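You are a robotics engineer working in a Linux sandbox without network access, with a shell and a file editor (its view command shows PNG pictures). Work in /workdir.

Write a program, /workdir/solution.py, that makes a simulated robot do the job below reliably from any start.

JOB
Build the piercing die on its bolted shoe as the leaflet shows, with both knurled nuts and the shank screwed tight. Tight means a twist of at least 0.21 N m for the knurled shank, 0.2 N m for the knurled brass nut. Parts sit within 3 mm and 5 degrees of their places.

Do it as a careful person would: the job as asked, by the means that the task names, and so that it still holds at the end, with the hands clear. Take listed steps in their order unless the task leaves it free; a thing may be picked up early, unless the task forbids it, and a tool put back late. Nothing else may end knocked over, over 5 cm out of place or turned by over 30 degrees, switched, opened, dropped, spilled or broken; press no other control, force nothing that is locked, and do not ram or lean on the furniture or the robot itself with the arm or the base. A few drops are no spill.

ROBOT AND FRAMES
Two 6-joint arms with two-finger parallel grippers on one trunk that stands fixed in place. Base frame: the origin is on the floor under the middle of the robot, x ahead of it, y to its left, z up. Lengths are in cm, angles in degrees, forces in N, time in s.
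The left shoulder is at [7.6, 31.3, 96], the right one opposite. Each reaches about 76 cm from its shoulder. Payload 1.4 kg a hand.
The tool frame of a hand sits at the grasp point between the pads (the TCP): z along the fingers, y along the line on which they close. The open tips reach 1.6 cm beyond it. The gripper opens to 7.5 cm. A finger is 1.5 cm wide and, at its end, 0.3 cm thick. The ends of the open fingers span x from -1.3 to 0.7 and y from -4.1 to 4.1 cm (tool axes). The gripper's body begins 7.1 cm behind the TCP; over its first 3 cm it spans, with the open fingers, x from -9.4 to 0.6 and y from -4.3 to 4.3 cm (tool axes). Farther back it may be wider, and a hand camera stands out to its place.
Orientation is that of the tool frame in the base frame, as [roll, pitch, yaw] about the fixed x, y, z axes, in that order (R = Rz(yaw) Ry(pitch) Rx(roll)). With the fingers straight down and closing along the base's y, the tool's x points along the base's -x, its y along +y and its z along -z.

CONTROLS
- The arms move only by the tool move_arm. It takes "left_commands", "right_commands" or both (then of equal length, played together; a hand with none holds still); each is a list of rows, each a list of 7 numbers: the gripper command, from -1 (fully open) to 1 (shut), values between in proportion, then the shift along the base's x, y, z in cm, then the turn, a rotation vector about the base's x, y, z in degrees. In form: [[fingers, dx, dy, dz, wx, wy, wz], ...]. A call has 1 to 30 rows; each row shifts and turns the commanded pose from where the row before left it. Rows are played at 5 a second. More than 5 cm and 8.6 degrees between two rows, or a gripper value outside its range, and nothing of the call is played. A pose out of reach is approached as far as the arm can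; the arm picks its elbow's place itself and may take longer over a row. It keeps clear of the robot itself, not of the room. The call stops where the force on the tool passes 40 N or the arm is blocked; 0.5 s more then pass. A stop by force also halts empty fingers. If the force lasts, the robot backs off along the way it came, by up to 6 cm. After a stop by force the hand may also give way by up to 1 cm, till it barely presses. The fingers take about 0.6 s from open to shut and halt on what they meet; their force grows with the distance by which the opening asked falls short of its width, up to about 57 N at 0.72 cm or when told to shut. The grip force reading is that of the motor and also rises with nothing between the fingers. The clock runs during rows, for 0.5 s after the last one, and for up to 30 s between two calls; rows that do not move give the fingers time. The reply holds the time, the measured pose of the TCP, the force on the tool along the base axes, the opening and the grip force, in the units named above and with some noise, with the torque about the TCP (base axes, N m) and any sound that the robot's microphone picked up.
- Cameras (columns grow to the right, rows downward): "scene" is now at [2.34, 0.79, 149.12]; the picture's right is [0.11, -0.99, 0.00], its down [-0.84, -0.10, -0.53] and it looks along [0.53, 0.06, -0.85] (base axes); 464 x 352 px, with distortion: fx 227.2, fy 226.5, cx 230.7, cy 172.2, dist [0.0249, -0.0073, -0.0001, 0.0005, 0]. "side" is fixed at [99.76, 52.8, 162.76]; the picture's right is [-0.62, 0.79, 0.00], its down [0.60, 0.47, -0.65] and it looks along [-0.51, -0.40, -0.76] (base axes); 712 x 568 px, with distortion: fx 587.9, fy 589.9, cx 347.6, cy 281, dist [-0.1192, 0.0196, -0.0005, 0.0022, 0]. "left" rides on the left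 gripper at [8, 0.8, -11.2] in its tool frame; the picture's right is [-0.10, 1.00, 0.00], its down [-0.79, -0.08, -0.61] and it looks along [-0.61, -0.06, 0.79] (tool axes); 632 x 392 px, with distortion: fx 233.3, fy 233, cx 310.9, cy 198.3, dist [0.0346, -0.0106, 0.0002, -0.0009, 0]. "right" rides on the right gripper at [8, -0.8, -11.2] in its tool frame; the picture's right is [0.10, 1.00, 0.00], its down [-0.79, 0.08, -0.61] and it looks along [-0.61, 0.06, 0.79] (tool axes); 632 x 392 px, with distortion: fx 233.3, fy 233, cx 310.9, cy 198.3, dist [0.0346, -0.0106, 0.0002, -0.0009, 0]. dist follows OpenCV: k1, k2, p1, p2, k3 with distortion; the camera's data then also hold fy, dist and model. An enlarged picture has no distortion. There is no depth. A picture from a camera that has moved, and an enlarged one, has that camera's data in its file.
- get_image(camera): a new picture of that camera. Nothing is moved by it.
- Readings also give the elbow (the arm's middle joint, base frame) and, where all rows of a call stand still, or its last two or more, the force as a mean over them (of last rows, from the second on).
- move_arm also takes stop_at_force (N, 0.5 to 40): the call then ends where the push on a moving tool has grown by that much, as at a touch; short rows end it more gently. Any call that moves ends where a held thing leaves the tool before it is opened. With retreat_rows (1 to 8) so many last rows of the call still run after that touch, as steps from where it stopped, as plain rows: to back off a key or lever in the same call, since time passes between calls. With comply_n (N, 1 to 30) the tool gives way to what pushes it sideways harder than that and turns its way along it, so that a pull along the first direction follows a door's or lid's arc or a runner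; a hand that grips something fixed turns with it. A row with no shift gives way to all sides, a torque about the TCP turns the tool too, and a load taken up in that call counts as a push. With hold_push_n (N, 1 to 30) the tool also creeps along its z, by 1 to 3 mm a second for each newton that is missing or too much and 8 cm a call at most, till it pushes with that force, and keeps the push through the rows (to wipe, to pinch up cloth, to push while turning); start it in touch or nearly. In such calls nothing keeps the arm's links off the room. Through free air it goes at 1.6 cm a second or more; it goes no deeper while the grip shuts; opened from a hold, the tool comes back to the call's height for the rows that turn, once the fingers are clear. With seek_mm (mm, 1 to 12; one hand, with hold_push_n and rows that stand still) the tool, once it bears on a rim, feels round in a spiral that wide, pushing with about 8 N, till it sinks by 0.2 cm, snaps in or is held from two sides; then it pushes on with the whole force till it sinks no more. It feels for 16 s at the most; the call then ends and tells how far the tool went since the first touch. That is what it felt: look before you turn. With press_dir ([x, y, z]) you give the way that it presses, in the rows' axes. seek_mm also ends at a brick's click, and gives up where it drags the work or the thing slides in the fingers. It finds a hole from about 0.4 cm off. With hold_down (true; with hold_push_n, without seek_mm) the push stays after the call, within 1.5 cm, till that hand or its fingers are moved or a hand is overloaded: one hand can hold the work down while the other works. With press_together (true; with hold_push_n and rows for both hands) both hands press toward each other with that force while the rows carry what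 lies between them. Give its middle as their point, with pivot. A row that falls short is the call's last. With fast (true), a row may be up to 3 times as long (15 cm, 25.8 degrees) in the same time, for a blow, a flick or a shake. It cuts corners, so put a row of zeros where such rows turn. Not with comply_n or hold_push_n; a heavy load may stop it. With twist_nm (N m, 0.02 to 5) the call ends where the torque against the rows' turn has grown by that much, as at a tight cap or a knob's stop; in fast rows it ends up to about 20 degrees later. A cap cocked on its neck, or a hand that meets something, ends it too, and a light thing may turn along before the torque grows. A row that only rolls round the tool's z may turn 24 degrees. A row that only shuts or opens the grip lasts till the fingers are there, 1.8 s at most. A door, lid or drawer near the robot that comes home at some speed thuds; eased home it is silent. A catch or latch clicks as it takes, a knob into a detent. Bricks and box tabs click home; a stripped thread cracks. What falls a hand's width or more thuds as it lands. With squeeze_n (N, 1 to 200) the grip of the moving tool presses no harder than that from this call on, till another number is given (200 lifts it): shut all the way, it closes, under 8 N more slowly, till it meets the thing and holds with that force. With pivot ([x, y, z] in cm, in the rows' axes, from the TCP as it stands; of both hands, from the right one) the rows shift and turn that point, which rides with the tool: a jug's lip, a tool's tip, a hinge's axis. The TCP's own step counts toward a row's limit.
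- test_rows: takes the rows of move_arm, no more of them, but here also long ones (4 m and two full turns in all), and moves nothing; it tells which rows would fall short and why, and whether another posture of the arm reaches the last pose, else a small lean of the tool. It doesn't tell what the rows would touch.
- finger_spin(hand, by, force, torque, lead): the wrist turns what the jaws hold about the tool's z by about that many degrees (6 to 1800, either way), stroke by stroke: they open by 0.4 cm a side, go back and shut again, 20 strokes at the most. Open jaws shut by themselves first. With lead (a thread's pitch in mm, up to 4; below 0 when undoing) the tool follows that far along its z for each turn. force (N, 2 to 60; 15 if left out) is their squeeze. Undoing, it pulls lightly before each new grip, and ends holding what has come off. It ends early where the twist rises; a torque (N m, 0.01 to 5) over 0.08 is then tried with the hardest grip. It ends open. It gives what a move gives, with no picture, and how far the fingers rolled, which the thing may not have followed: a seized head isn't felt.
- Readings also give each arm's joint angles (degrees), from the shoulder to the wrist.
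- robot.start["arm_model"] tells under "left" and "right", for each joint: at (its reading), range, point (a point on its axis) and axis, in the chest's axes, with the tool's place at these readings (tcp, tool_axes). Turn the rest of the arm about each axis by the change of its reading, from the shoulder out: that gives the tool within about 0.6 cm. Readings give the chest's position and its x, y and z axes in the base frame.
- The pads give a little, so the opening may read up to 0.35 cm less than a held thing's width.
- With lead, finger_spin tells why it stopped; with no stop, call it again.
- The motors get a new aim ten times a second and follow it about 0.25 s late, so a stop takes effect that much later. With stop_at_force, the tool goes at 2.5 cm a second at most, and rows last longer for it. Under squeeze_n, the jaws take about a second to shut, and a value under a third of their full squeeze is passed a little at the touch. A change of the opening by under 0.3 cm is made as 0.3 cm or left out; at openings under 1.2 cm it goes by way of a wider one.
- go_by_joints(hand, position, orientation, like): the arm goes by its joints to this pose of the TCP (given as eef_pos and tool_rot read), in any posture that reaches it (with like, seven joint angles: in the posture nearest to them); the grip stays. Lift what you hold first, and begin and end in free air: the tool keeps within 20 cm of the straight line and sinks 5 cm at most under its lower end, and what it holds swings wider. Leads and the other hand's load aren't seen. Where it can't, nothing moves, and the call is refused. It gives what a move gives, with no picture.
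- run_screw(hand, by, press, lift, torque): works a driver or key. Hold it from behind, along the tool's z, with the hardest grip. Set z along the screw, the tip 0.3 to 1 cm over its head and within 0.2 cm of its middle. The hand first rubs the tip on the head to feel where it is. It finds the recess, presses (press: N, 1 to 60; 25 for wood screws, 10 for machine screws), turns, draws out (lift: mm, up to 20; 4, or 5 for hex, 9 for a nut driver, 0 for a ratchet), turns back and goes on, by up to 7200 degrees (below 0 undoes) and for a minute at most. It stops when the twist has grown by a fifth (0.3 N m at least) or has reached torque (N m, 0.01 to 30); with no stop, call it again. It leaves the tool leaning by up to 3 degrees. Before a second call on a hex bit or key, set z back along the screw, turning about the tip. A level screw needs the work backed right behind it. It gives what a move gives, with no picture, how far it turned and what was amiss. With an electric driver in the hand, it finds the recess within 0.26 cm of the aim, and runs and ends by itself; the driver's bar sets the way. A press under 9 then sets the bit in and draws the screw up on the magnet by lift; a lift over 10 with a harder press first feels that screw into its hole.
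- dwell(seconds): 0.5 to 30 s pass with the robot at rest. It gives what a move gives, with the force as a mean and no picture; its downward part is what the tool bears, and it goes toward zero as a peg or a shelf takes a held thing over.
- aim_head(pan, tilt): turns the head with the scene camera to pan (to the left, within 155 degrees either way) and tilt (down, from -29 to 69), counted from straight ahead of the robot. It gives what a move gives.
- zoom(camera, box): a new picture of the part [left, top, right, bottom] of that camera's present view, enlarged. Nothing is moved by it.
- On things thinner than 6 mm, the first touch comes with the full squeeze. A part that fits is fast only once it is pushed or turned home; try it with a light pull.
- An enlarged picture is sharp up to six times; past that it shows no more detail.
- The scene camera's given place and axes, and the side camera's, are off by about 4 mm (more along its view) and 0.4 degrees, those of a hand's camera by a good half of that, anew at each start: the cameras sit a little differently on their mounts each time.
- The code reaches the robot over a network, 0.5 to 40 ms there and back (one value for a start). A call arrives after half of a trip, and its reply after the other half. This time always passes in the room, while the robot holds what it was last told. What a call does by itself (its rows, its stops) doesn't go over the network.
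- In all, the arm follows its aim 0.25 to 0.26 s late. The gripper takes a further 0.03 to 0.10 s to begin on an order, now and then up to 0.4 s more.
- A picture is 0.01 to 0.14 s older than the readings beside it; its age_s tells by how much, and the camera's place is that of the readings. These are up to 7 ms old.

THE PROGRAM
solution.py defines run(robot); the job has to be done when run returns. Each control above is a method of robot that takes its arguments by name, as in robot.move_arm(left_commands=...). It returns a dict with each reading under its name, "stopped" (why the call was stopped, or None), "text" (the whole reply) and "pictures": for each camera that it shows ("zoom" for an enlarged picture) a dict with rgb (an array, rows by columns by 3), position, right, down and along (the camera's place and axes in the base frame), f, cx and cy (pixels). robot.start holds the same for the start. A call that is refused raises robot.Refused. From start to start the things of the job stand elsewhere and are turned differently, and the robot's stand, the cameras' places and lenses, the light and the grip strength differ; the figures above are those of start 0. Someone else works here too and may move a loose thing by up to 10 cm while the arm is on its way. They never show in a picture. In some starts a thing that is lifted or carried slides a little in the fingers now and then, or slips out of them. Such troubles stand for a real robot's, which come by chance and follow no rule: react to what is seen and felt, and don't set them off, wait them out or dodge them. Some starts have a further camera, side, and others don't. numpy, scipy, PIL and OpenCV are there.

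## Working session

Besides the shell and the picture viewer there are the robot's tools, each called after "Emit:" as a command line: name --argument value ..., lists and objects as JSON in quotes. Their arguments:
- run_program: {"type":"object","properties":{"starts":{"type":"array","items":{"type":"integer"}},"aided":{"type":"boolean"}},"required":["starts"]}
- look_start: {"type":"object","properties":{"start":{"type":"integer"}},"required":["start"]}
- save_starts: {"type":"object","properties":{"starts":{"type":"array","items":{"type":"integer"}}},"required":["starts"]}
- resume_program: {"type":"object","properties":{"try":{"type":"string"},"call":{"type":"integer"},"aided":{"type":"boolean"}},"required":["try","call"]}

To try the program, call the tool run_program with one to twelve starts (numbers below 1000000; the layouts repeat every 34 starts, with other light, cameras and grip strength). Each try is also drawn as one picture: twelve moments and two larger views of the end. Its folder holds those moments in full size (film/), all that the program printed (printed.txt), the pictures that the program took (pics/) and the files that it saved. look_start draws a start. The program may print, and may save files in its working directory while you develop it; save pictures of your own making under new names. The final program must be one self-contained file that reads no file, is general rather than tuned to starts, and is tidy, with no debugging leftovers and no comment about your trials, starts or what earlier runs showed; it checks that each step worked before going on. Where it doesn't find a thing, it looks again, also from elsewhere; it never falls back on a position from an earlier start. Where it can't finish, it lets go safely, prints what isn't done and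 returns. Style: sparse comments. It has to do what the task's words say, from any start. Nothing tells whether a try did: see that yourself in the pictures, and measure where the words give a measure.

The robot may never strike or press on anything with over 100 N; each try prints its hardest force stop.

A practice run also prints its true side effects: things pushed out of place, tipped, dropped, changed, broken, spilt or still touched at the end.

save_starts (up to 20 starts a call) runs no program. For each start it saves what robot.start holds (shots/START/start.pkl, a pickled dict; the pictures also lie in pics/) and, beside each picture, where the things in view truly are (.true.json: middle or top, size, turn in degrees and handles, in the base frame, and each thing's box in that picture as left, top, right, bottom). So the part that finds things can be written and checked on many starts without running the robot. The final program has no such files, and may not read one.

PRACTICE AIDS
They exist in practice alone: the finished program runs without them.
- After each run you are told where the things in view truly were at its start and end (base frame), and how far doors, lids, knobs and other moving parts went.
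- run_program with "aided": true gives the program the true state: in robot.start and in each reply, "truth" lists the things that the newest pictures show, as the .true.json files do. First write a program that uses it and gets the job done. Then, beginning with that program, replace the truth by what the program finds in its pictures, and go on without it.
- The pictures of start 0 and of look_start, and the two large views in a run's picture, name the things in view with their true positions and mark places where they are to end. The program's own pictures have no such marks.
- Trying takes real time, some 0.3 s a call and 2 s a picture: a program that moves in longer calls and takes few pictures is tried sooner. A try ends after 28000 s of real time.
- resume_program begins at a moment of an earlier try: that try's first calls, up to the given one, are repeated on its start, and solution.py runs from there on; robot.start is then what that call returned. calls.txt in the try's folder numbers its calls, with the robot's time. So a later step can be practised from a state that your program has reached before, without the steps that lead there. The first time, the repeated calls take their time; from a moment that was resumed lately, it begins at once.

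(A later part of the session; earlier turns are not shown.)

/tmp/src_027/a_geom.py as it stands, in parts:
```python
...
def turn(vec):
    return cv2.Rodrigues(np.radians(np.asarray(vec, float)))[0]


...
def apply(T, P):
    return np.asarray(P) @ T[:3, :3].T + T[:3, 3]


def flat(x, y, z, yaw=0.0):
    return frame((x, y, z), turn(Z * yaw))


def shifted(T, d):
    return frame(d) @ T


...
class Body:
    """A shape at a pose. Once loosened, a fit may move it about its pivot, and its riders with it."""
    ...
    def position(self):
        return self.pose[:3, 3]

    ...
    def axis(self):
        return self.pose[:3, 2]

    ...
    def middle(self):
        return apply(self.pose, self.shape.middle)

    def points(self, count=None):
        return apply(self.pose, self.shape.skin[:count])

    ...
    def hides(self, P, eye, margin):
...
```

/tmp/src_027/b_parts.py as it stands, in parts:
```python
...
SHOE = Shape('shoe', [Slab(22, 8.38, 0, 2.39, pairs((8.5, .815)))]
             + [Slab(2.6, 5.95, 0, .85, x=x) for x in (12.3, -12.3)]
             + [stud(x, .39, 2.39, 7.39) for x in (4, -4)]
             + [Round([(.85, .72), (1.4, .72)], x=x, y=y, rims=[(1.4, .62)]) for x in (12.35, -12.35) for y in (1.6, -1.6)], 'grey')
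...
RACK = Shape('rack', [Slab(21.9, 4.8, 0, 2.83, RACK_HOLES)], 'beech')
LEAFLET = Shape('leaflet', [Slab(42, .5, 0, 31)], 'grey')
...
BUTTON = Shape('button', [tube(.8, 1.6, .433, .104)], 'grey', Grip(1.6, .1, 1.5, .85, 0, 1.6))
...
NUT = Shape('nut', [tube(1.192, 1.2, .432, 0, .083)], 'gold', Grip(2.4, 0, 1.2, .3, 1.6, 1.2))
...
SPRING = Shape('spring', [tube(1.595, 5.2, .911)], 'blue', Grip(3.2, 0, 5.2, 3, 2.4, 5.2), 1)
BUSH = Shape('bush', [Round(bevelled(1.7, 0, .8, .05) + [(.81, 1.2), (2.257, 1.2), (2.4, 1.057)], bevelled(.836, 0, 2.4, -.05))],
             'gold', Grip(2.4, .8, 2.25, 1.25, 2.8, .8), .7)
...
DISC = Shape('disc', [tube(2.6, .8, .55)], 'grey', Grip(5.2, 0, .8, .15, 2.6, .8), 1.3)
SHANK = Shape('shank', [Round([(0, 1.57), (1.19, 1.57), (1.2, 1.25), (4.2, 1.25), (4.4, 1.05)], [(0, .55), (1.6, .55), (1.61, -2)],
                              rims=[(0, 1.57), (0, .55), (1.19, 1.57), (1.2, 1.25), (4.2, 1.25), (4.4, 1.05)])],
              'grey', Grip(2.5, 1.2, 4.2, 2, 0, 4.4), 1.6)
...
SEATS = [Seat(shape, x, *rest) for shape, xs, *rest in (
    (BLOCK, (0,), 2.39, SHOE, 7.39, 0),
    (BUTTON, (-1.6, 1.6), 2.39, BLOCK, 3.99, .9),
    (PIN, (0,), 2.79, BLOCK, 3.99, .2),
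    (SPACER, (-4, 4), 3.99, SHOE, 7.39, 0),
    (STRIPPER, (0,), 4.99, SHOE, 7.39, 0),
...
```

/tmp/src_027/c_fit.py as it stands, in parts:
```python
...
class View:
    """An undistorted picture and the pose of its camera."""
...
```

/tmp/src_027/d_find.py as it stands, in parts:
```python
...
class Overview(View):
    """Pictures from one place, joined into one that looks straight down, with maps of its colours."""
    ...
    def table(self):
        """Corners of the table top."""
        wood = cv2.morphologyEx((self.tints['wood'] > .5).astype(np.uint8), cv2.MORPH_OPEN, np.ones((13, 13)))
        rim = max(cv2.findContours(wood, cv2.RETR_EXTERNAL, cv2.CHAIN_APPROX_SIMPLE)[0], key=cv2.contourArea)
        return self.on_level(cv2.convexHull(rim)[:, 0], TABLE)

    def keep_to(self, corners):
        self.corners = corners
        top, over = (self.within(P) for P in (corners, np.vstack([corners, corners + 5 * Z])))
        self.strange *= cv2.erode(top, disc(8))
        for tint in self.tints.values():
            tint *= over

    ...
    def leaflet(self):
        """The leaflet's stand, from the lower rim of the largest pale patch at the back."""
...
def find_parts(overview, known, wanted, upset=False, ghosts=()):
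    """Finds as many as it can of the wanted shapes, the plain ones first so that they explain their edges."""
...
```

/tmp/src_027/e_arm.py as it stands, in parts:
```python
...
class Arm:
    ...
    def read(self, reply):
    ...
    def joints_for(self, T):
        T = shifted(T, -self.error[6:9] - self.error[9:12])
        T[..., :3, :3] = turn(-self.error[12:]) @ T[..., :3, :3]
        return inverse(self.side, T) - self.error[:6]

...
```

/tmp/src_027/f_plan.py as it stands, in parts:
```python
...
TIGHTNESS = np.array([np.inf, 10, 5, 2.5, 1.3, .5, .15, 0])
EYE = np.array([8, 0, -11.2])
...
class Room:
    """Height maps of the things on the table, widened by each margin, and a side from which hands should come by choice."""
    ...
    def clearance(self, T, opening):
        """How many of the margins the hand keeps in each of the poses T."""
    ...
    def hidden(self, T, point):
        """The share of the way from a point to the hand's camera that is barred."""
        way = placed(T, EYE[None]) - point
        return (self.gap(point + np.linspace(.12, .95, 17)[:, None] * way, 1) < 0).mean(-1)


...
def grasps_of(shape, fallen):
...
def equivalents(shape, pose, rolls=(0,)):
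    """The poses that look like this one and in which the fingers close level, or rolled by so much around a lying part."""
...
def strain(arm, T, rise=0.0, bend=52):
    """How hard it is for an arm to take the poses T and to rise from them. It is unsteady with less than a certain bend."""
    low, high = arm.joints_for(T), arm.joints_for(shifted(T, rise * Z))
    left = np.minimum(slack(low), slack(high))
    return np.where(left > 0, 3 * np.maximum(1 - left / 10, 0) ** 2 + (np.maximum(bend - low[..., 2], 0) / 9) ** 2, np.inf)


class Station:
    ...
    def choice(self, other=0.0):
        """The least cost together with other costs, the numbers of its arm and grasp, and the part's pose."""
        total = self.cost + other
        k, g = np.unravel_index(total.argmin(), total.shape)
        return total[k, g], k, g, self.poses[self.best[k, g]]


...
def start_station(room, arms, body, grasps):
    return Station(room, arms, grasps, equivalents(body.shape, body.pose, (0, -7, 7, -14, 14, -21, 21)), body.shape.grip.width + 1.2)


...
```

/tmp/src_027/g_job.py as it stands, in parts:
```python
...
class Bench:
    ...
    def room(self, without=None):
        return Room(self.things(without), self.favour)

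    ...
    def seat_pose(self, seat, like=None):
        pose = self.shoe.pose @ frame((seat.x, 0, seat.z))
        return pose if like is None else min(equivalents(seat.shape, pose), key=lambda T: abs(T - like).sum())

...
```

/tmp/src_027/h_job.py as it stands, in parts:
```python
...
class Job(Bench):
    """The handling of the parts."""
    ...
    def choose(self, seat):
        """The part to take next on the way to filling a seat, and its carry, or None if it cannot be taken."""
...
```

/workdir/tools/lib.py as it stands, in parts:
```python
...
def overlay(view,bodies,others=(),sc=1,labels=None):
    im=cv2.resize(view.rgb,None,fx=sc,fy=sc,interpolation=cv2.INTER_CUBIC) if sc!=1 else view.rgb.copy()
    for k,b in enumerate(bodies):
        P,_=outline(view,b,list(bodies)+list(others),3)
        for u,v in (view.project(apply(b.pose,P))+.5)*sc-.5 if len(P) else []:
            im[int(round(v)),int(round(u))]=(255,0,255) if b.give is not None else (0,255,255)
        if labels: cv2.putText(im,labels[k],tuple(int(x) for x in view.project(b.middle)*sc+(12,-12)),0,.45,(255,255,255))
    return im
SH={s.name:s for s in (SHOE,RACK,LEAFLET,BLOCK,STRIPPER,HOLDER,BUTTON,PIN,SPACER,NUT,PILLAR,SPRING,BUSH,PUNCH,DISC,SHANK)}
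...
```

```bash
cd /workdir && grep -n "def take_overview" -A32 src/d_find.py; sed -n '/^class Arm/,/def send/p' src/e_arm.py | head -150; sed -n 1,45p runs/028_start27/calls.txt | awk '{printf "%s:%s ", $1,$4}'; ls runs/028_start27/pics | grep png | head -40 | tr '\n' ' '
```

```text
265:def take_overview(robot, pan=0, tilt=57):
266-    robot.aim_head(pan=pan, tilt=tilt)
267-    whole = View(robot.get_image(camera='scene')['pictures']['scene'])
268-    uv = whole.project(np.stack(np.meshgrid(np.arange(19, 85, 2.), np.arange(-82, 83, 2.), TABLE + 1), -1).reshape(-1, 3))
269-    uv = uv[whole.inside(uv, -4)]
270-    (w, h), tiles = whole.size * whole.f / 1100, []
271-    for top in np.arange(max(uv[:, 1].min() - 6, 0), uv[:, 1].max(), h - 4):
272-        band = np.clip(uv[abs(uv[:, 1] - top - h / 2) < h / 2 + 6, 0], 0, whole.size[0])
273-        for left in np.linspace(band.min(), band.max() - w, max(int((np.ptp(band) - 4) / (w - 4)), 0) + 1):
274-            corner = np.clip((left, top), 0, whole.size - (w, h))
275-            box = np.r_[corner, corner + (w, h)].round(1).tolist()
276-            tiles.append(View(robot.zoom(camera='scene', box=box)['pictures']['zoom']))
277-    overview = Overview(tiles)
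278-    overview.keep_to(overview.table())
279-    return overview
280-
281-
282-def find_parts(overview, known, wanted, upset=False, ghosts=()):
283-    """Finds as many as it can of the wanted shapes, the plain ones first so that they explain their edges."""
284-    known, wanted, found = list(known), list(wanted), []
285-
286-    def offer(score, body):
287-        if score > .3 and body.shape in wanted and not any(clash(body, other) for other in known):
288-            note('  found %s %.2f' % (body.name, score), body.position, body.axis)  # dev
289-            wanted.remove(body.shape)
290-            found.append(body)
291-            known.append(body)
292-            overview.explain(body, known)
293-
294-    def racked(shape):
295-        for rack in [body for body in known if body.shape is RACK]:
296-            for x, bore in RACK_HOLES:
297-                if shape in wanted and 0 < bore - shape.solids[0].outside[1, 1] < .2:
class Arm:
    """One arm, with estimates of its joints' play, of how its readings err, and of the pose of what it holds."""

    def __init__(self, robot, name):
        self.robot, self.name, self.side = robot, name, 1 if name == 'left' else -1
        self.home = np.array([82. * self.side, 0, 100, 80, 0, 0])
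        # The error: offsets of the six joints, a shift of the base, and a shift and turn that hold only nearby.
        self.error = np.zeros(15)
        self.nearby = leeway(.35, .45)
        self.doubt = block_diag(np.eye(6) * 1.5 ** 2, np.diag([1, 1, .1]), self.nearby)
        self.held = self.in_hand = self.q = self.command = self.lag = None
        self.fingers, self.load, self.gears, self.strays = -1.0, 0.0, np.zeros(6), 0
        # A joint comes to rest at its command plus its bias and sag, short by its play.
        # The doubt is about the commanded pose (a shift, and a turn in the tool's axes), the bias and the play.
        self.bias, self.play = np.zeros(6), PLAY.copy()
        self.joint_doubt = block_diag(leeway(.1, .3), np.eye(6) * BIAS ** 2, np.diag(.15 * PLAY) ** 2)
        self.read(robot.start)
        self.lens = View(robot.start['pictures'][name])
        self.lens.pose = self.mount = inv(forward(self.side, self.motors)) @ self.lens.pose

    def read(self, reply):
        R = Rotation.from_euler('xyz', reply[self.name + '_tool_rot'], degrees=True).as_matrix()
        self.motors = inverse(self.side, frame(reply[self.name + '_eef_pos'], R))
        self.halted = self.command is not None and bool(reply['stopped'] or 'out of reach' in reply['text'])
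        if self.halted or self.command is None:
            self.command = self.motors
            self.joint_doubt[:6, :6] += leeway(.5, 2) * self.halted
        self.gears = np.clip(self.gears, self.motors - LASH, self.motors + LASH)
        q = self.gears - FLEX * np.clip(self.command - self.motors, -5, 5)
        if self.q is not None:
            moved = difference(forward(self.side, self.q), forward(self.side, q))
            keep = np.r_[np.ones(9), np.full(6, np.exp(-norm(moved[:3]) / 60 - norm(moved[3:]) / 150))]
            self.error *= keep
            self.doubt *= np.outer(keep, keep)
            self.doubt[9:, 9:] += self.nearby * (1 - keep[-1] ** 2)
        self.q, self.opening, self.reply = q, reply[self.name + '_gripper_width'], reply
        self.bring_along()

    def bring_along(self):
        if self.held:
            self.held.pose = self.pose @ self.in_hand

    def pose_at(self, q):
        T = forward(self.side, q + self.error[:6])
        T[..., :3, 3] += self.error[6:9] + self.error[9:12]
        T[..., :3, :3] = turn(self.error[12:]) @ T[..., :3, :3]
        return T

    def joints_for(self, T):
        T = shifted(T, -self.error[6:9] - self.error[9:12])
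        T[..., :3, :3] = turn(-self.error[12:]) @ T[..., :3, :3]
        return inverse(self.side, T) - self.error[:6]

    @property
    def pose(self):
        return self.pose_at(self.q)

    @property
    def adrift(self):
        return np.trace(self.joint_doubt[3:6, 3:6]) > 3

    @property
    def parked(self):
        return abs(self.q - self.home).max() < 8

    # ------------------------------------------------------------ seeing

    def error_map(self):
        return np.c_[jacobian(self.side, self.q + self.error[:6]), np.eye(6, 3), np.eye(6)]

    def hand(self, *views):
        """The hand as a body that a fit may move, and with it its views and what it holds."""
        H = self.error_map()
        hand = Body(hand_shape(self.opening), self.pose, [*views, *filter(None, [self.held])])
        return hand.loosen(H @ self.doubt @ H.T + leeway(.05, .1), np.zeros(3))

    def learn(self, hand):
        gain = self.doubt @ self.error_map().T @ np.linalg.inv(hand.give)
        self.error += gain @ offset(hand)
        self.doubt -= gain @ (hand.give - hand.spread) @ gain.T
        self.error[9:] += difference(self.pose, hand.pose)
        self.bring_along()

    def picture(self, points, margin):
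        """An enlarged view that takes in some points and a margin (cm) around them."""
        points = apply(inv(self.pose), points)
        uv, pad = self.lens.project(points), margin * self.lens.f / norm(points - self.lens.eye)[:, None]
        low, high = (np.clip(v, 0, self.lens.size) for v in ((uv - pad).min(0), (uv + pad).max(0)))
        size = self.lens.size * np.clip(((high - low) / self.lens.size).max(), 1 / 6, .9)
        corner = np.clip((low + high - size) / 2, 0, self.lens.size - size)
        view = View(self.robot.zoom(camera=self.name, box=np.r_[corner, corner + size].round(1).tolist())['pictures']['zoom'])
        view.pose = self.pose @ self.mount
        return view

    def find_fingers(self):
        """Measures where the camera sits, from the outline of the open fingers."""
        view = self.picture(apply(self.pose, FINGER_RIMS.solids[0].lines.reshape(-1, 3)), .6)
        fingers = Body(FINGER_RIMS, self.pose).loosen(leeway(.25, 0))
        if lock_on(view, [fingers]) < .55:
            return False
        refine([view], [fingers], (), (2, 1.5))
        self.lens.pose = self.mount = shifted(self.mount, -apply(inv(self.pose), fingers.position))
        return True

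    # ------------------------------------------------------------ moving

    def rows_to(self, command, fast=False):
        command = np.clip(command, LIMITS[0] - OVERRUN, LIMITS[1] + OVERRUN)
        d, self.command = difference(forward(self.side, self.command), forward(self.side, command)), command
        parts = int(max(norm(d[:3]) / 4.9, norm(d[3:]) / 8.5) / (3 if fast else 1)) + 1
        return [[self.fingers, *(d / parts).tolist()]] * parts

    def send(self, rows, fast=False):
1:move_arm 2:zoom 3:move_arm 4:zoom 5:aim_head 6:get_image 7:zoom 8:zoom 9:zoom 10:zoom 11:zoom 12:zoom 13:zoom 14:zoom 15:zoom 16:zoom 17:zoom 18:zoom 19:zoom 20:zoom 21:zoom 22:zoom 23:zoom 24:move_arm 25:zoom 26:move_arm 27:zoom 28:move_arm 29:zoom 30:move_arm 31:move_arm 32:zoom 33:move_arm 34:zoom 35:move_arm 36:zoom 37:move_arm 38:move_arm 39:zoom 40:move_arm 41:zoom 42:move_arm 43:move_arm 44:move_arm 45:move_arm 000_left.png 000_right.png 000_scene.png 000_side.png 002_zoom.png 005_zoom.png 007_scene.png 008_zoom.png 009_zoom.png 010_zoom.png 011_zoom.png 012_zoom.png 013_zoom.png 014_zoom.png 015_zoom.png 016_zoom.png 017_zoom.png 018_zoom.png 019_zoom.png 020_zoom.png 021_zoom.png 022_zoom.png 023_zoom.png 024_zoom.png 027_zoom.png 029_zoom.png 032_zoom.png 037_zoom.png 039_zoom.png 042_zoom.png 047_zoom.png 049_zoom.png 059_zoom.png 061_zoom.png 069_zoom.png 072_zoom.png 074_zoom.png 082_zoom.png 083_zoom.png 085_zoom.png 
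```

```bash
cd /workdir && cat > /tmp/ov27.py <<'E'
exec(open('/workdir/tools/lib.py').read())
import json
from PIL import Image
def pic(d,n):
    f=glob.glob(f'{d}/pics/{n:03d}_*.png')[0]; j=json.load(open(f[:-4]+'.json')); j['rgb']=np.array(Image.open(f).convert('RGB')); return j
d='/workdir/runs/028_start27'
ov=Overview([View(pic(d,n)) for n in range(8,25)]); ov.keep_to(ov.table())
leaf=ov.leaflet(); known=[leaf]; known+=find_parts(ov,known,[SHOE,RACK]+[s.shape for s in SEATS])
pickle.dump(([(b.name,b.pose) for b in known],ov.corners),open('/tmp/known27.pkl','wb'))
print(leaf.position, leaf.axis)
im=overlay(ov,known); Image.fromarray(im[:, 300:1950]).save('/workdir/pics/m.png')
E
python3 /tmp/ov27.py
```

```text
  found shoe 0.86 [54.56 -0.33 74.  ] [0. 0. 1.]
  found rack 0.72 [57.5  30.31 74.  ] [ 0. -0.  1.]
  found pillar 0.73 [53.97 38.11 74.6 ] [ 0. -0.  1.]
  found pillar 0.72 [56.02 33.58 74.6 ] [ 0. -0.  1.]
  found punch 0.59 [57.87 29.49 74.6 ] [ 0. -0.  1.]
  found punch 0.56 [59.52 25.85 74.6 ] [ 0. -0.  1.]
  found holder 1.02 [ 35.34 -27.31  74.  ] [0. 0. 1.]
  found stripper 0.91 [43.93  7.99 74.  ] [0. 0. 1.]
  found block 1.00 [39.77 -4.58 74.  ] [0. 0. 1.]
  found spring 1.04 [ 43.24 -12.57  74.  ] [-0.  0.  1.]
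  found spring 1.00 [ 64.96 -39.92  74.  ] [-0.  0.  1.]
  found disc 0.99 [ 43.96 -52.12  74.  ] [ 0. -0.  1.]
  found spacer 0.94 [74.82 45.02 74.  ] [0. 0. 1.]
  found spacer 0.94 [36.53 22.9  74.  ] [0. 0. 1.]
  found nut 0.89 [ 47.57 -21.26  74.  ] [ 0. -0.  1.]
  found nut 0.82 [63.17 -1.13 74.  ] [-0.  0.  1.]
  found bush 0.77 [ 43.56 -34.01  74.  ] [0. 0. 1.]
  found bush 0.72 [ 57.95 -33.53  74.  ] [0. 0. 1.]
  found shank 0.72 [ 77.4  -35.02  75.69] [ 0.48 -0.87 -0.1 ]
  found button 0.65 [40.31 45.09 74.  ] [0. 0. 1.]
  found button 0.62 [43.58 36.81 74.  ] [0. 0. 1.]
  found pin 0.66 [46.58 31.21 74.  ] [0. 0. 1.]
[69.96 -2.83 74.  ] [ 0.37 -0.    0.93]
```

View /workdir/pics/m.png

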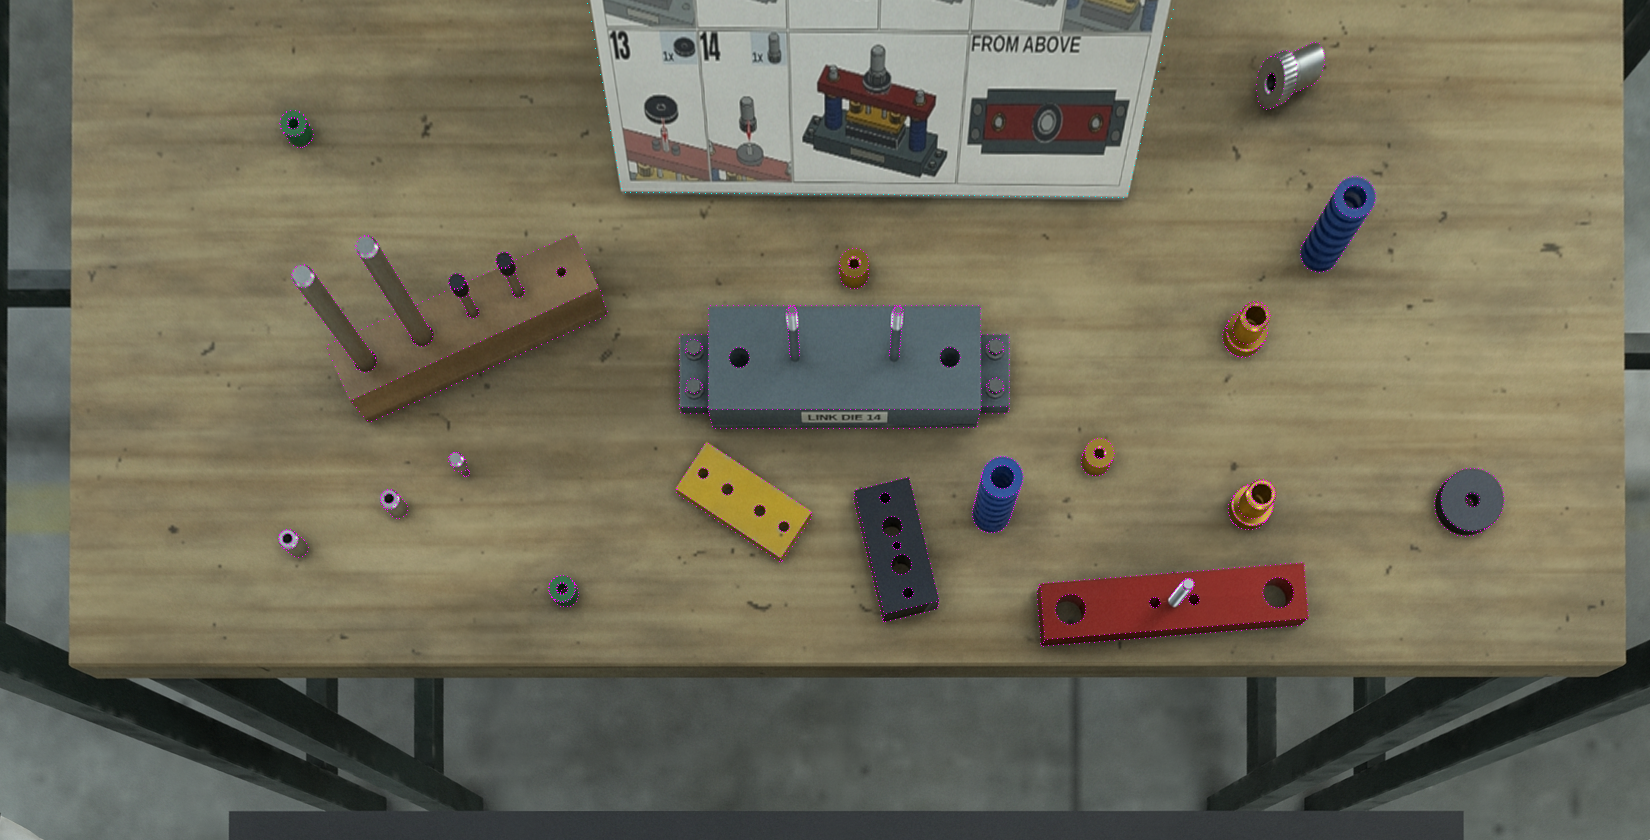

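```bash
cd /workdir && cat > /tmp/p27.py <<'E'
exec(open('/workdir/tools/lib.py').read())
np.set_printoptions(precision=2,suppress=True,linewidth=200)
class R: start=pickle.load(open('/workdir/shots/0/start.pkl','rb'))
def scene(upto=8, nut=None):
    known,corners=pickle.load(open('/tmp/known27.pkl','rb'))
    job=Job(R); B=[Body(SH[n],T) for n,T in known]
    job.corners=corners; job.shoe=next(b for b in B if b.shape is SHOE)
    job.fixtures=[b for b in B if b.shape in (LEAFLET,RACK)]; job.loose=[b for b in B if b.shape.grip]
    for a in job.arms: a.q=a.home.copy()
    for seat in SEATS[:upto]:
        b=next(b for b in job.loose if b.shape is seat.shape); job.loose.remove(b); b.pose=job.seat_pose(seat); job.built[seat]=b
    return job
if __name__=='__main__':
  job=scene()
  for att in (0,2,3,4,5,6):
    job.favour = turn(Z * 140 * att) @ X * (att > 1)
    t=time.time();body,c=job.choose(SEATS[8])
    if not c: print(att,'none');continue
    g=c.start@c.grasp
    print(att,body.position,'cost %.1f'%c.cost,c.arm.name,'final',c.final,'tool z',g[:3,2],'x',g[:3,0],'eye',apply(g,EYE),'clear',job.room(body).clearance(g[None],3.6),'hid',job.room(body).hidden(shifted(g,2*Z)[None],apply(g,Z)),'q',c.arm.joints_for(g),'%.1fs'%(time.time()-t))
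E
python3 /tmp/p27.py
```

```text
0 [63.17 -1.13 74.  ] cost 12.7 right final True tool z [ 0.64  0.   -0.77] x [-0.77  0.   -0.64] eye [49.14 -1.13 79.35] clear [4] hid [0.41] q [ 30.43  77.62  35.69  30.8  -19.   -24.23] 1.3s
2 [63.17 -1.13 74.  ] cost 14.3 right final True tool z [ 0.64  0.   -0.77] x [-0.77  0.   -0.64] eye [49.14 -1.13 79.35] clear [4] hid [0.41] q [ 30.43  77.62  35.69  30.8  -19.   -24.23] 0.2s
3 [63.17 -1.13 74.  ] cost 15.6 right final True tool z [ 0.64  0.   -0.77] x [-0.77  0.   -0.64] eye [49.14 -1.13 79.35] clear [4] hid [0.41] q [ 30.43  77.62  35.69  30.8  -19.   -24.23] 0.2s
4 [63.17 -1.13 74.  ] cost 13.3 right final True tool z [ 0.64  0.   -0.77] x [-0.77  0.   -0.64] eye [49.14 -1.13 79.35] clear [4] hid [0.41] q [ 30.43  77.62  35.69  30.8  -19.   -24.23] 0.2s
5 [63.17 -1.13 74.  ] cost 15.6 right final True tool z [ 0.64  0.   -0.77] x [-0.77  0.   -0.64] eye [49.14 -1.13 79.35] clear [4] hid [0.41] q [ 30.43  77.62  35.69  30.8  -19.   -24.23] 0.2s
6 [63.17 -1.13 74.  ] cost 14.1 right final True tool z [ 0.64  0.   -0.77] x [-0.77  0.   -0.64] eye [49.14 -1.13 79.35] clear [4] hid [0.41] q [ 30.43  77.62  35.69  30.8  -19.   -24.23] 0.2s
```

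```bash
cd /workdir && cat > /tmp/q.py <<'E'
exec(open('/workdir/tools/lib.py').read())
np.set_printoptions(precision=1,suppress=True,linewidth=200)
for s in range(20):
    f='/workdir/shots/%d/found.pkl'%s
    if not os.path.exists(f): continue
    B=[Body(SH[n],T) for n,T in pickle.load(open(f,'rb'))]
    sh=next(b for b in B if b.name=='shoe'); lf=next(b for b in B if b.name=='leaflet')
    print(s,sh.position[:2],'leaflet',(lf.position-sh.position)[:2],[(b.name,(b.middle-sh.position)[:2].round(1).tolist()) for b in B if b.shape.grip and b.middle[0]>sh.position[0]+3 and abs(b.middle[1]-sh.position[1])<20])
E
python3 /tmp/q.py
cat > /tmp/p27b.py <<'E'
__name__='x';exec(open('/tmp/p27.py').read())
job=scene();body=next(b for b in job.loose if b.shape is NUT);room=job.room(body)
G=grasps_of(NUT,False);P=equivalents(NUT,body.pose);T=(P[:,None]@G).reshape(-1,4,4)
tilt=np.degrees(np.arccos(-T[:,2,2]))
for arm in job.arms:
    st=strain(arm,T,5);ok=np.isfinite(st);U=T[ok];c=(tilt[ok]/30)**2+st[ok]+TIGHTNESS[room.clearance(U,3.6)];h=room.hidden(shifted(U,2*Z),U[:,None,:3,3]+U[:,None,:3,2])
    for sel in (h>0,h==0):
        for k in np.argsort(np.where(sel,c,99))[:3]: print(arm.name,'c %.1f'%c[k],'h %.2f'%h[k],U[k,:3,2],'eye',apply(U[k],EYE),room.clearance(U[k][None],3.6),arm.joints_for(U[k]))
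E
python3 /tmp/p27b.py
```

```text
0 [49.3  9. ] leaflet [22.  -8.7] [('disc', [13.7, -20.0]), ('bush', [13.3, -11.7])]
1 [ 44.1 -14.5] leaflet [20.1 -5.8] [('block', [12.9, 5.9]), ('pin', [16.1, 10.4])]
2 [46.1 -0. ] leaflet [19.8 11.3] [('bush', [7.1, -15.4])]
3 [46.3 -4.3] leaflet [25.3  3.4] [('button', [9.9, 0.2]), ('pin', [9.9, 11.0])]
4 [50.7 -0. ] leaflet [22.8  0.4] [('spring', [11.0, -8.9]), ('shank', [10.0, -15.7])]
5 [ 44.7 -14.5] leaflet [23.5 -7.6] [('nut', [11.9, 5.1]), ('button', [18.0, 8.4])]
6 [45.1 -4.6] leaflet [20.3 -8.6] [('nut', [6.9, -3.0]), ('button', [4.6, 17.0]), ('button', [8.3, 11.0])]
7 [44.9  5.9] leaflet [15.  -2.3] [('bush', [10.3, -5.9])]
8 [44.6  4.1] leaflet [23.9  7. ] [('spring', [8.1, -13.9]), ('bush', [13.0, -0.1])]
9 [54.6 -4.1] leaflet [20.   7.4] [('spring', [7.5, -16.5]), ('spacer', [9.1, 13.3])]
10 [45.1 13.9] leaflet [24.5  1.9] [('spring', [15.0, 2.7]), ('nut', [7.2, -9.3]), ('bush', [17.8, -6.5]), ('bush', [18.4, -13.5]), ('shank', [7.1, -19.7]), ('button', [6.5, 13.8]), ('button', [8.7, 5.4]), ('pin', [14.3, 9.2])]
11 [44.4 24.9] leaflet [22.5  5.6] [('block', [8.8, 15.4]), ('bush', [7.5, -12.9]), ('button', [12.4, -1.3])]
12 [44.7 -5.7] leaflet [20.7  1.6] [('spring', [13.4, 4.1]), ('shank', [9.5, -11.9])]
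13 [ 44.7 -15.3] leaflet [23.3  5.6] [('punch', [13.6, 17.5]), ('spacer', [13.2, 7.1]), ('bush', [15.6, -6.9]), ('button', [8.4, 1.0])]
left c inf h 0.00 [ 0.24 -0.73 -0.64] eye [58.64 12.83 76.86] [0] [-21.13  83.49  27.64  31.93 -36.46 -38.31]
left c inf h 0.00 [ 0.43 -0.48 -0.77] eye [53.78  9.3  79.35] [0] [-25.91  80.29  30.61  31.24 -13.99 -17.27]
left c inf h 0.00 [ 0.38 -0.66 -0.64] eye [55.83 11.58 76.86] [0] [-22.77  73.09  50.28  13.14 -27.61 -26.03]
left c inf h 0.41 [ 0.71  0.   -0.71] eye [48.76 -1.13 78.12] [0] [-33.14  76.38  40.72  22.96  22.74  24.78]
left c inf h 0.53 [ 0.77  0.   -0.64] eye [48.5  -1.13 76.86] [0] [-33.91  71.81  53.17  10.33  25.3   23.37]
left c inf h 0.47 [ 0.75  0.16 -0.64] eye [48.82 -4.18 76.86] [0] [-35.66  79.54  36.05  25.65  34.49  35.2 ]
right c 6.4 h 0.41 [ 0.64  0.   -0.77] eye [49.14 -1.13 79.35] [4] [ 30.43  77.62  35.69  30.8  -19.   -24.23]
right c inf h 0.00 [ 0.47  0.53 -0.71] eye [ 53.53 -11.84  78.12] [0] [23.24 69.7  54.86 13.2  17.23 18.07]
right c inf h 0.00 [ 0.51  0.57 -0.64] eye [ 53.35 -12.04  76.86] [0] [22.62 66.63 64.48  1.77 19.17 16.96]
right c 6.4 h 0.41 [ 0.64  0.   -0.77] eye [49.14 -1.13 79.35] [4] [ 30.43  77.62  35.69  30.8  -19.   -24.23]
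right c inf h 0.41 [ 0.71  0.   -0.71] eye [48.76 -1.13 78.12] [0] [ 31.19  71.46  50.89  17.1  -21.48 -23.17]
right c inf h 0.53 [ 0.77  0.   -0.64] eye [48.5  -1.13 76.86] [0] [ 31.94  68.14  60.92   5.62 -23.91 -21.84]
```

```bash
cd /workdir && cat > /tmp/grid.py <<'E'
__name__='x';exec(open('/tmp/p27.py').read())
job=scene(0);rng=np.random.default_rng(0)
leaf0=next(b for b in job.fixtures if b.shape is LEAFLET).pose
def cost(body,things):
    room=Room(things);G=grasps_of(body.shape,body.axis[2]<.6);st=start_station(room,job.arms,body,G)
    c,k,g,pose=st.choice()
    if np.isinf(c): return '  - '
    T=pose@G[g];eye=apply(shifted(T,6*Z),EYE);P=body.points(100)
    h=np.any([o.hides(P,eye,0) for o in things],0).mean()
    return '%3.0f%s'%(c,'H' if h>.5 else ' ')
for sx,sy,lx in ((55,0,15),(55,5,22),(50,0,20),(45,-5,20)):
    shoe=Body(SHOE,flat(sx,sy,74,90));leaf=Body(LEAFLET,shifted(leaf0,(sx+lx-leaf0[0,3],sy-leaf0[1,3],0)));job.shoe=shoe
    print('shoe',sx,sy,'leaflet +',lx)
    for shape in (BUTTON,NUT,SPRING,BUSH,DISC,SHANK):
        last=max(i for i,s in enumerate(SEATS) if s.shape is shape)
        asm=[Body(s.shape,job.seat_pose(s)) for s in SEATS[:last]]
        for dx in (8.5,12):
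            row=[]
            for dy in (-14,-8,-1,5,11):
                pose=flat(sx+dx,sy+dy,74,rng.uniform(0,360))
                if shape is SHANK: pose=pose@shape.lying
                b=Body(shape,pose)
                row.append(cost(b,[shoe,leaf])+'>'+cost(b,[shoe,leaf]+asm))
            print('  %-7s dx %4.1f'%(shape.name,dx),' | '.join(row))
E
time python3 /tmp/grid.py
```

```text
shoe 55 0 leaflet + 15
  button  dx  8.5   1 >  1  |   1 >  1  |   2 >  2  |   2 >  2  |   1 >  1 
  button  dx 12.0   2 >  2  |   2 >  2  |  10 > 10  |   3 >  3  |   2 >  2 
  nut     dx  8.5   1 >  1  |   2 >  2  |   3 > 13H |   2 >  3  |   1 >  1 
  nut     dx 12.0   2 >  2  |   2 >  2  |   9 >  9  |   3 >  3  |   2 >  2 
  spring  dx  8.5   1 >  1  |   1 >  2  |   2 >  2  |   2 >  3  |   1 >  2 
  spring  dx 12.0   2 >  2  |   2 >  2  |   3 > 15  |   2 >  3  |   2 >  2 
  bush    dx  8.5   1 >  1  |   2 >  4  |   2 >  7  |   2 >  4  |   1 >  2 
  bush    dx 12.0   2 >  2  |   2 >  3  |  10 >  -  |   3 >  3  |   2 >  2 
  disc    dx  8.5   1 >  3  |   2 >  -  |   4 >  -  |   2 >  -  |   1 >  - 
  disc    dx 12.0   2 >  2  |   4 > 15  |   - >  -  |   4 >  -  |   2 >  4 
  shank   dx  8.5   2 >  2  |   3 >  -  |   3 >  -  |   3 >  -  |   2 >  3 
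  shank   dx 12.0   4 >  4  |   4 >  -  |   - >  -  |   - >  -  |   3 >  - 
shoe 55 5 leaflet + 22
  button  dx  8.5   1 >  1  |   2 >  2  |   2 >  2  |   1 >  1  |   1 >  1 
  button  dx 12.0   2 >  2  |   3 >  3  |   5 >  8  |   2 >  2  |   2 >  2 
  nut     dx  8.5   1 >  1  |   2 >  2  |   2 >  6H |   1 >  2  |   1 >  1 
  nut     dx 12.0   2 >  2  |   3 >  3  |   5 >  8  |   2 >  2  |   2 >  2 
  spring  dx  8.5   1 >  1  |   2 >  5  |   2 >  2  |   1 >  2  |   1 >  1 
  spring  dx 12.0   2 >  2  |   3 >  3  |   3 > 13  |   2 >  3  |   2 >  2 
  bush    dx  8.5   1 >  1  |   2 >  6  |   2 >  5  |   1 >  3  |   1 >  1 
  bush    dx 12.0   2 >  2  |   3 >  3  |   5 >  -  |   2 >  3  |   2 >  2 
  disc    dx  8.5   1 >  3  |   3 >  -  |   3 >  -  |   1 >  -  |   1 >  6 
  disc    dx 12.0   2 >  2  |   3 >  -  |   - >  -  |   2 >  -  |   2 >  3 
  shank   dx  8.5   1 >  2  |   2 >  -  |  12 >  -  |   2 >  -  |   2 >  3 
  shank   dx 12.0   2 >  2  |   - >  -  |   - >  -  |   3 >  3  |   5 >  - 
shoe 50 0 leaflet + 20
  button  dx  8.5   0 >  0  |   1 >  1  |   1 >  1  |   1 >  1  |   1 >  1 
  button  dx 12.0   1 >  1  |   1 >  1  |   2 >  2  |   1 >  1  |   1 >  1 
  nut     dx  8.5   0 >  0  |   1 >  1  |   1 >  3  |   1 >  1  |   1 >  1 
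  nut     dx 12.0   1 >  1  |   1 >  1  |   2 >  2  |   1 >  1  |   1 >  1 
  spring  dx  8.5   1 >  1  |   1 >  1  |   1 >  1  |   1 >  1  |   1 >  1 
  spring  dx 12.0   1 >  1  |   1 >  1  |   2 >  2  |   1 >  2  |   1 >  1 
  bush    dx  8.5   0 >  0  |   1 >  1  |   1 >  2  |   1 >  1  |   1 >  1 
  bush    dx 12.0   1 >  1  |   1 >  1  |   2 >  2  |   1 >  2  |   1 >  1 
  disc    dx  8.5   0 >  1  |   1 >  -  |   1 >  -  |   1 >  -  |   1 >  3 
  disc    dx 12.0   1 >  1  |   1 >  2  |   2 >  4  |   1 >  3  |   1 >  1 
  shank   dx  8.5   0 >  1  |   1 >  -  |   2 >  -  |   2 >  5  |   1 >  2 
  shank   dx 12.0   2 >  2  |   1 >  2  |   7 >  -  |   1 >  -  |   2 >  2 
shoe 45 -5 leaflet + 20
  button  dx  8.5   0 >  0  |   0 >  0  |   0 >  0  |   1 >  1  |   0 >  0 
  button  dx 12.0   0 >  0  |   0 >  0  |   1 >  1  |   1 >  1  |   1 >  1 
  nut     dx  8.5   0 >  0  |   0 >  0  |   0 >  0  |   1 >  1  |   0 >  0 
  nut     dx 12.0   0 >  0  |   0 >  0  |   1 >  1  |   1 >  1  |   1 >  1 
  spring  dx  8.5   0 >  0  |   0 >  0  |   0 >  0  |   1 >  1  |   0 >  0 
  spring  dx 12.0   0 >  0  |   0 >  0  |   1 >  1  |   1 >  1  |   1 >  1 
  bush    dx  8.5   0 >  0  |   0 >  0  |   0 >  0  |   1 >  1  |   0 >  0 
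  bush    dx 12.0   0 >  0  |   0 >  0  |   1 >  1  |   1 >  1  |   1 >  1 
  disc    dx  8.5   0 >  0  |   0 >  1  |   0 >  7  |   1 > 11  |   0 >  2 
  disc    dx 12.0   0 >  0  |   0 >  0  |   1 >  1  |   1 >  2  |   1 >  1 
  shank   dx  8.5   0 >  0  |   0 >  1  |   0 >  8  |   1 >  2  |   0 >  1 
  shank   dx 12.0   0 >  0  |   0 >  0  |   1 >  1  |   1 >  -  |   1 >  3 
real	0m34.353s
user	1m5.389s
sys	0m0.263s
```

```bash
cd /workdir && python3 --version && cat tools/ed.py && grep -n "screened" src/*.py && sed -n '/def take(self/,/R, spare, spin/p' src/h_job.py && sed -n '/def shove(self/,/plan = plan_shove/p' src/h_job.py && sed -n '/def choose(self/,/height = self.check(seat)/p' src/h_job.py && sed -n '/^def find_parts/,$p' src/d_find.py
```

```text
Python 3.13.15
def sub(path,*pairs):
    path='/workdir/src/'+path;s=open(path).read()
    for a,b in pairs:
        assert s.count(a)==1,(path,a,s.count(a));s=s.replace(a,b)
    open(path,'w').write(s)
def between(path,a,b,new):
    path='/workdir/src/'+path;s=open(path).read();assert s.count(a)==1,(a,s.count(a));i=s.index(a);j=s.index(b,i+1) if b else len(s)
    open(path,'w').write(s[:i]+new+s[j:])
src/g_job.py:39:    def screened(self, arm, body):
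src/h_job.py:29:                if self.screened(arm, body):
    def take(self, body, carry):
        """Grips and lifts a part, unless it turns out to lie otherwise than was planned."""
        arm, shape, goal = carry.arm, body.shape, carry.start @ carry.grasp
        opening = max(self.widest_opening(body, goal), shape.grip.width + 1.2)
        cloud, sink = hand_cloud(WIDEST)
        close = min(body.points()[:, 2].max() - apply(goal, TIP * Z)[2] + .9, 2.4)
        above = max(-(self.room().gap(apply(goal, cloud)) - sink).min() + 2.5, close + 1.5)
        self.hover(arm, goal, above, WIDEST)
        arm.set_opening(opening)
        for height in [above] + [4.5] * int(above > 7.5) + [close] * 3:
            if height < above:
                arm.glide(shifted(goal, height * Z), 2.5)
                if self.screened(arm, body):
                    continue
            way = goal - arm.pose
            change = self.look_at(arm, body, .6 if height == above else .1)
            if change is None:
                return False
            goal = change @ goal
            if height == close and norm((goal - arm.pose - way)[:3, 3]) < .35:
                break
        R, spare, spin = level_axes(goal), (opening - shape.grip.width) / 2, 3 if shape.round else 1.5
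    def shove(self, body):
        """Pushes a part that cannot be taken to a better place."""
        for arm, joints in self.stands(body.middle, (22, 28, 34), 20)[:1]:
            self.travel(arm, joints, WIDEST)
            if self.look_at(arm, body, .6) is None:
                return
        plan = plan_shove(self.room(body), self.room(), self.corners, self.arms, body)
    def choose(self, seat):
        """The part to take next on the way to filling a seat, and its carry, or None if it cannot be taken."""
        options = []
        for body in [b for b in self.loose if b.shape is seat.shape]:
            for other in self.loose:
                if other.middle[2] > body.middle[2] and other is not body and body.distance(other.points() - .3 * Z).min() < -.1:
                    return other, plan_carry(self.room(other), self.corners, self.arms, other)
            room = self.room(body)
            options.append((body, plan_carry(room, self.corners, self.arms, body, partial(seat_station, room, self.arms, seat, self.seat_pose(seat)))))
        # A part that has fallen onto the assembly goes first.
        return min(options, key=lambda o: (self.shoe.distance(o[0].middle * (1, 1, 0) + Z * (TABLE + .5)) > 0, o[1].cost if o[1] else np.inf))

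    def bring(self, seat):
        for _ in range(10):
            body, carry = self.choose(seat)
            if not carry:
                self.shove(body)
                continue
            note(body.name.upper(), seat.x, carry.arm.name, 'cost %.1f' % carry.cost, 'tilt %.0f' % heading((-carry.grasp[2, 2], carry.grasp[0, 2])), 'elbow %.0f/%.0f' % tuple(carry.arm.joints_for(T @ carry.grasp)[2] for T in (carry.start, carry.end)), body.position, body.axis, 'final' if carry.final else carry.end[:3, 3])  # dev
            if self.take(body, carry):
                if carry.final:
                    return self.insert(carry.arm, seat, carry.end)
                self.set_down(carry.arm, carry.end)
        raise Trouble(f'the {seat.shape.name} could not be brought to its seat')

    def fit(self, seat):
        if seat.shape in self.missing() and not self.pending:
            self.look_around(seat.shape, self.mishap)
        if not self.pending and seat.shape in self.missing():
            self.pending = Body(seat.shape, self.seat_pose(seat))
        if not self.pending:
            if seat.shape is PUNCH and max(map(self.overhang, FACES)) > .17:
                self.centre_holder(.17, 2)
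            self.bring(seat)
        height = self.check(seat)
def find_parts(overview, known, wanted, upset=False, ghosts=()):
    """Finds as many as it can of the wanted shapes, the plain ones first so that they explain their edges."""
    known, wanted, found = list(known), list(wanted), []

    def offer(score, body):
        if score > .3 and body.shape in wanted and not any(clash(body, other) for other in known):
            note('  found %s %.2f' % (body.name, score), body.position, body.axis)  # dev
            wanted.remove(body.shape)
            found.append(body)
            known.append(body)
            overview.explain(body, known)

    def racked(shape):
        for rack in [body for body in known if body.shape is RACK]:
            for x, bore in RACK_HOLES:
                if shape in wanted and 0 < bore - shape.solids[0].outside[1, 1] < .2:
                    body = Body(shape, rack.pose @ frame((x, 0, .6))).loosen(leeway((.1, .1, 0), (2, 2, 0)), Z)
                    refine([overview], [body], known, (4, 3, 2, 1.5))
                    yield overview.rate(body, known) + .05, body

    for body in known:
        overview.explain(body, known)
    for group in ([SHOE], [RACK], [PILLAR, PUNCH], [HOLDER], [STRIPPER], [BLOCK], [DISC, SPRING, SPACER, BUSH, NUT, SHANK], [BUTTON], [PIN]):
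        rated = [hit for shape in group if shape in (PILLAR, PUNCH) for hit in racked(shape)]
        rated += [hit for shape in group if shape in wanted and (upset or shape not in (PILLAR, PUNCH)) for rests in rests_of(shape, upset)
                  for hit in overview.search(shape, rests, known, wanted.count(shape) + 4, upset)]
        for hit in sorted([(score - .12 * haunting(ghosts, body), body) for score, body in rated], key=lambda hit: -hit[0]):
            offer(*hit)
    return found
```

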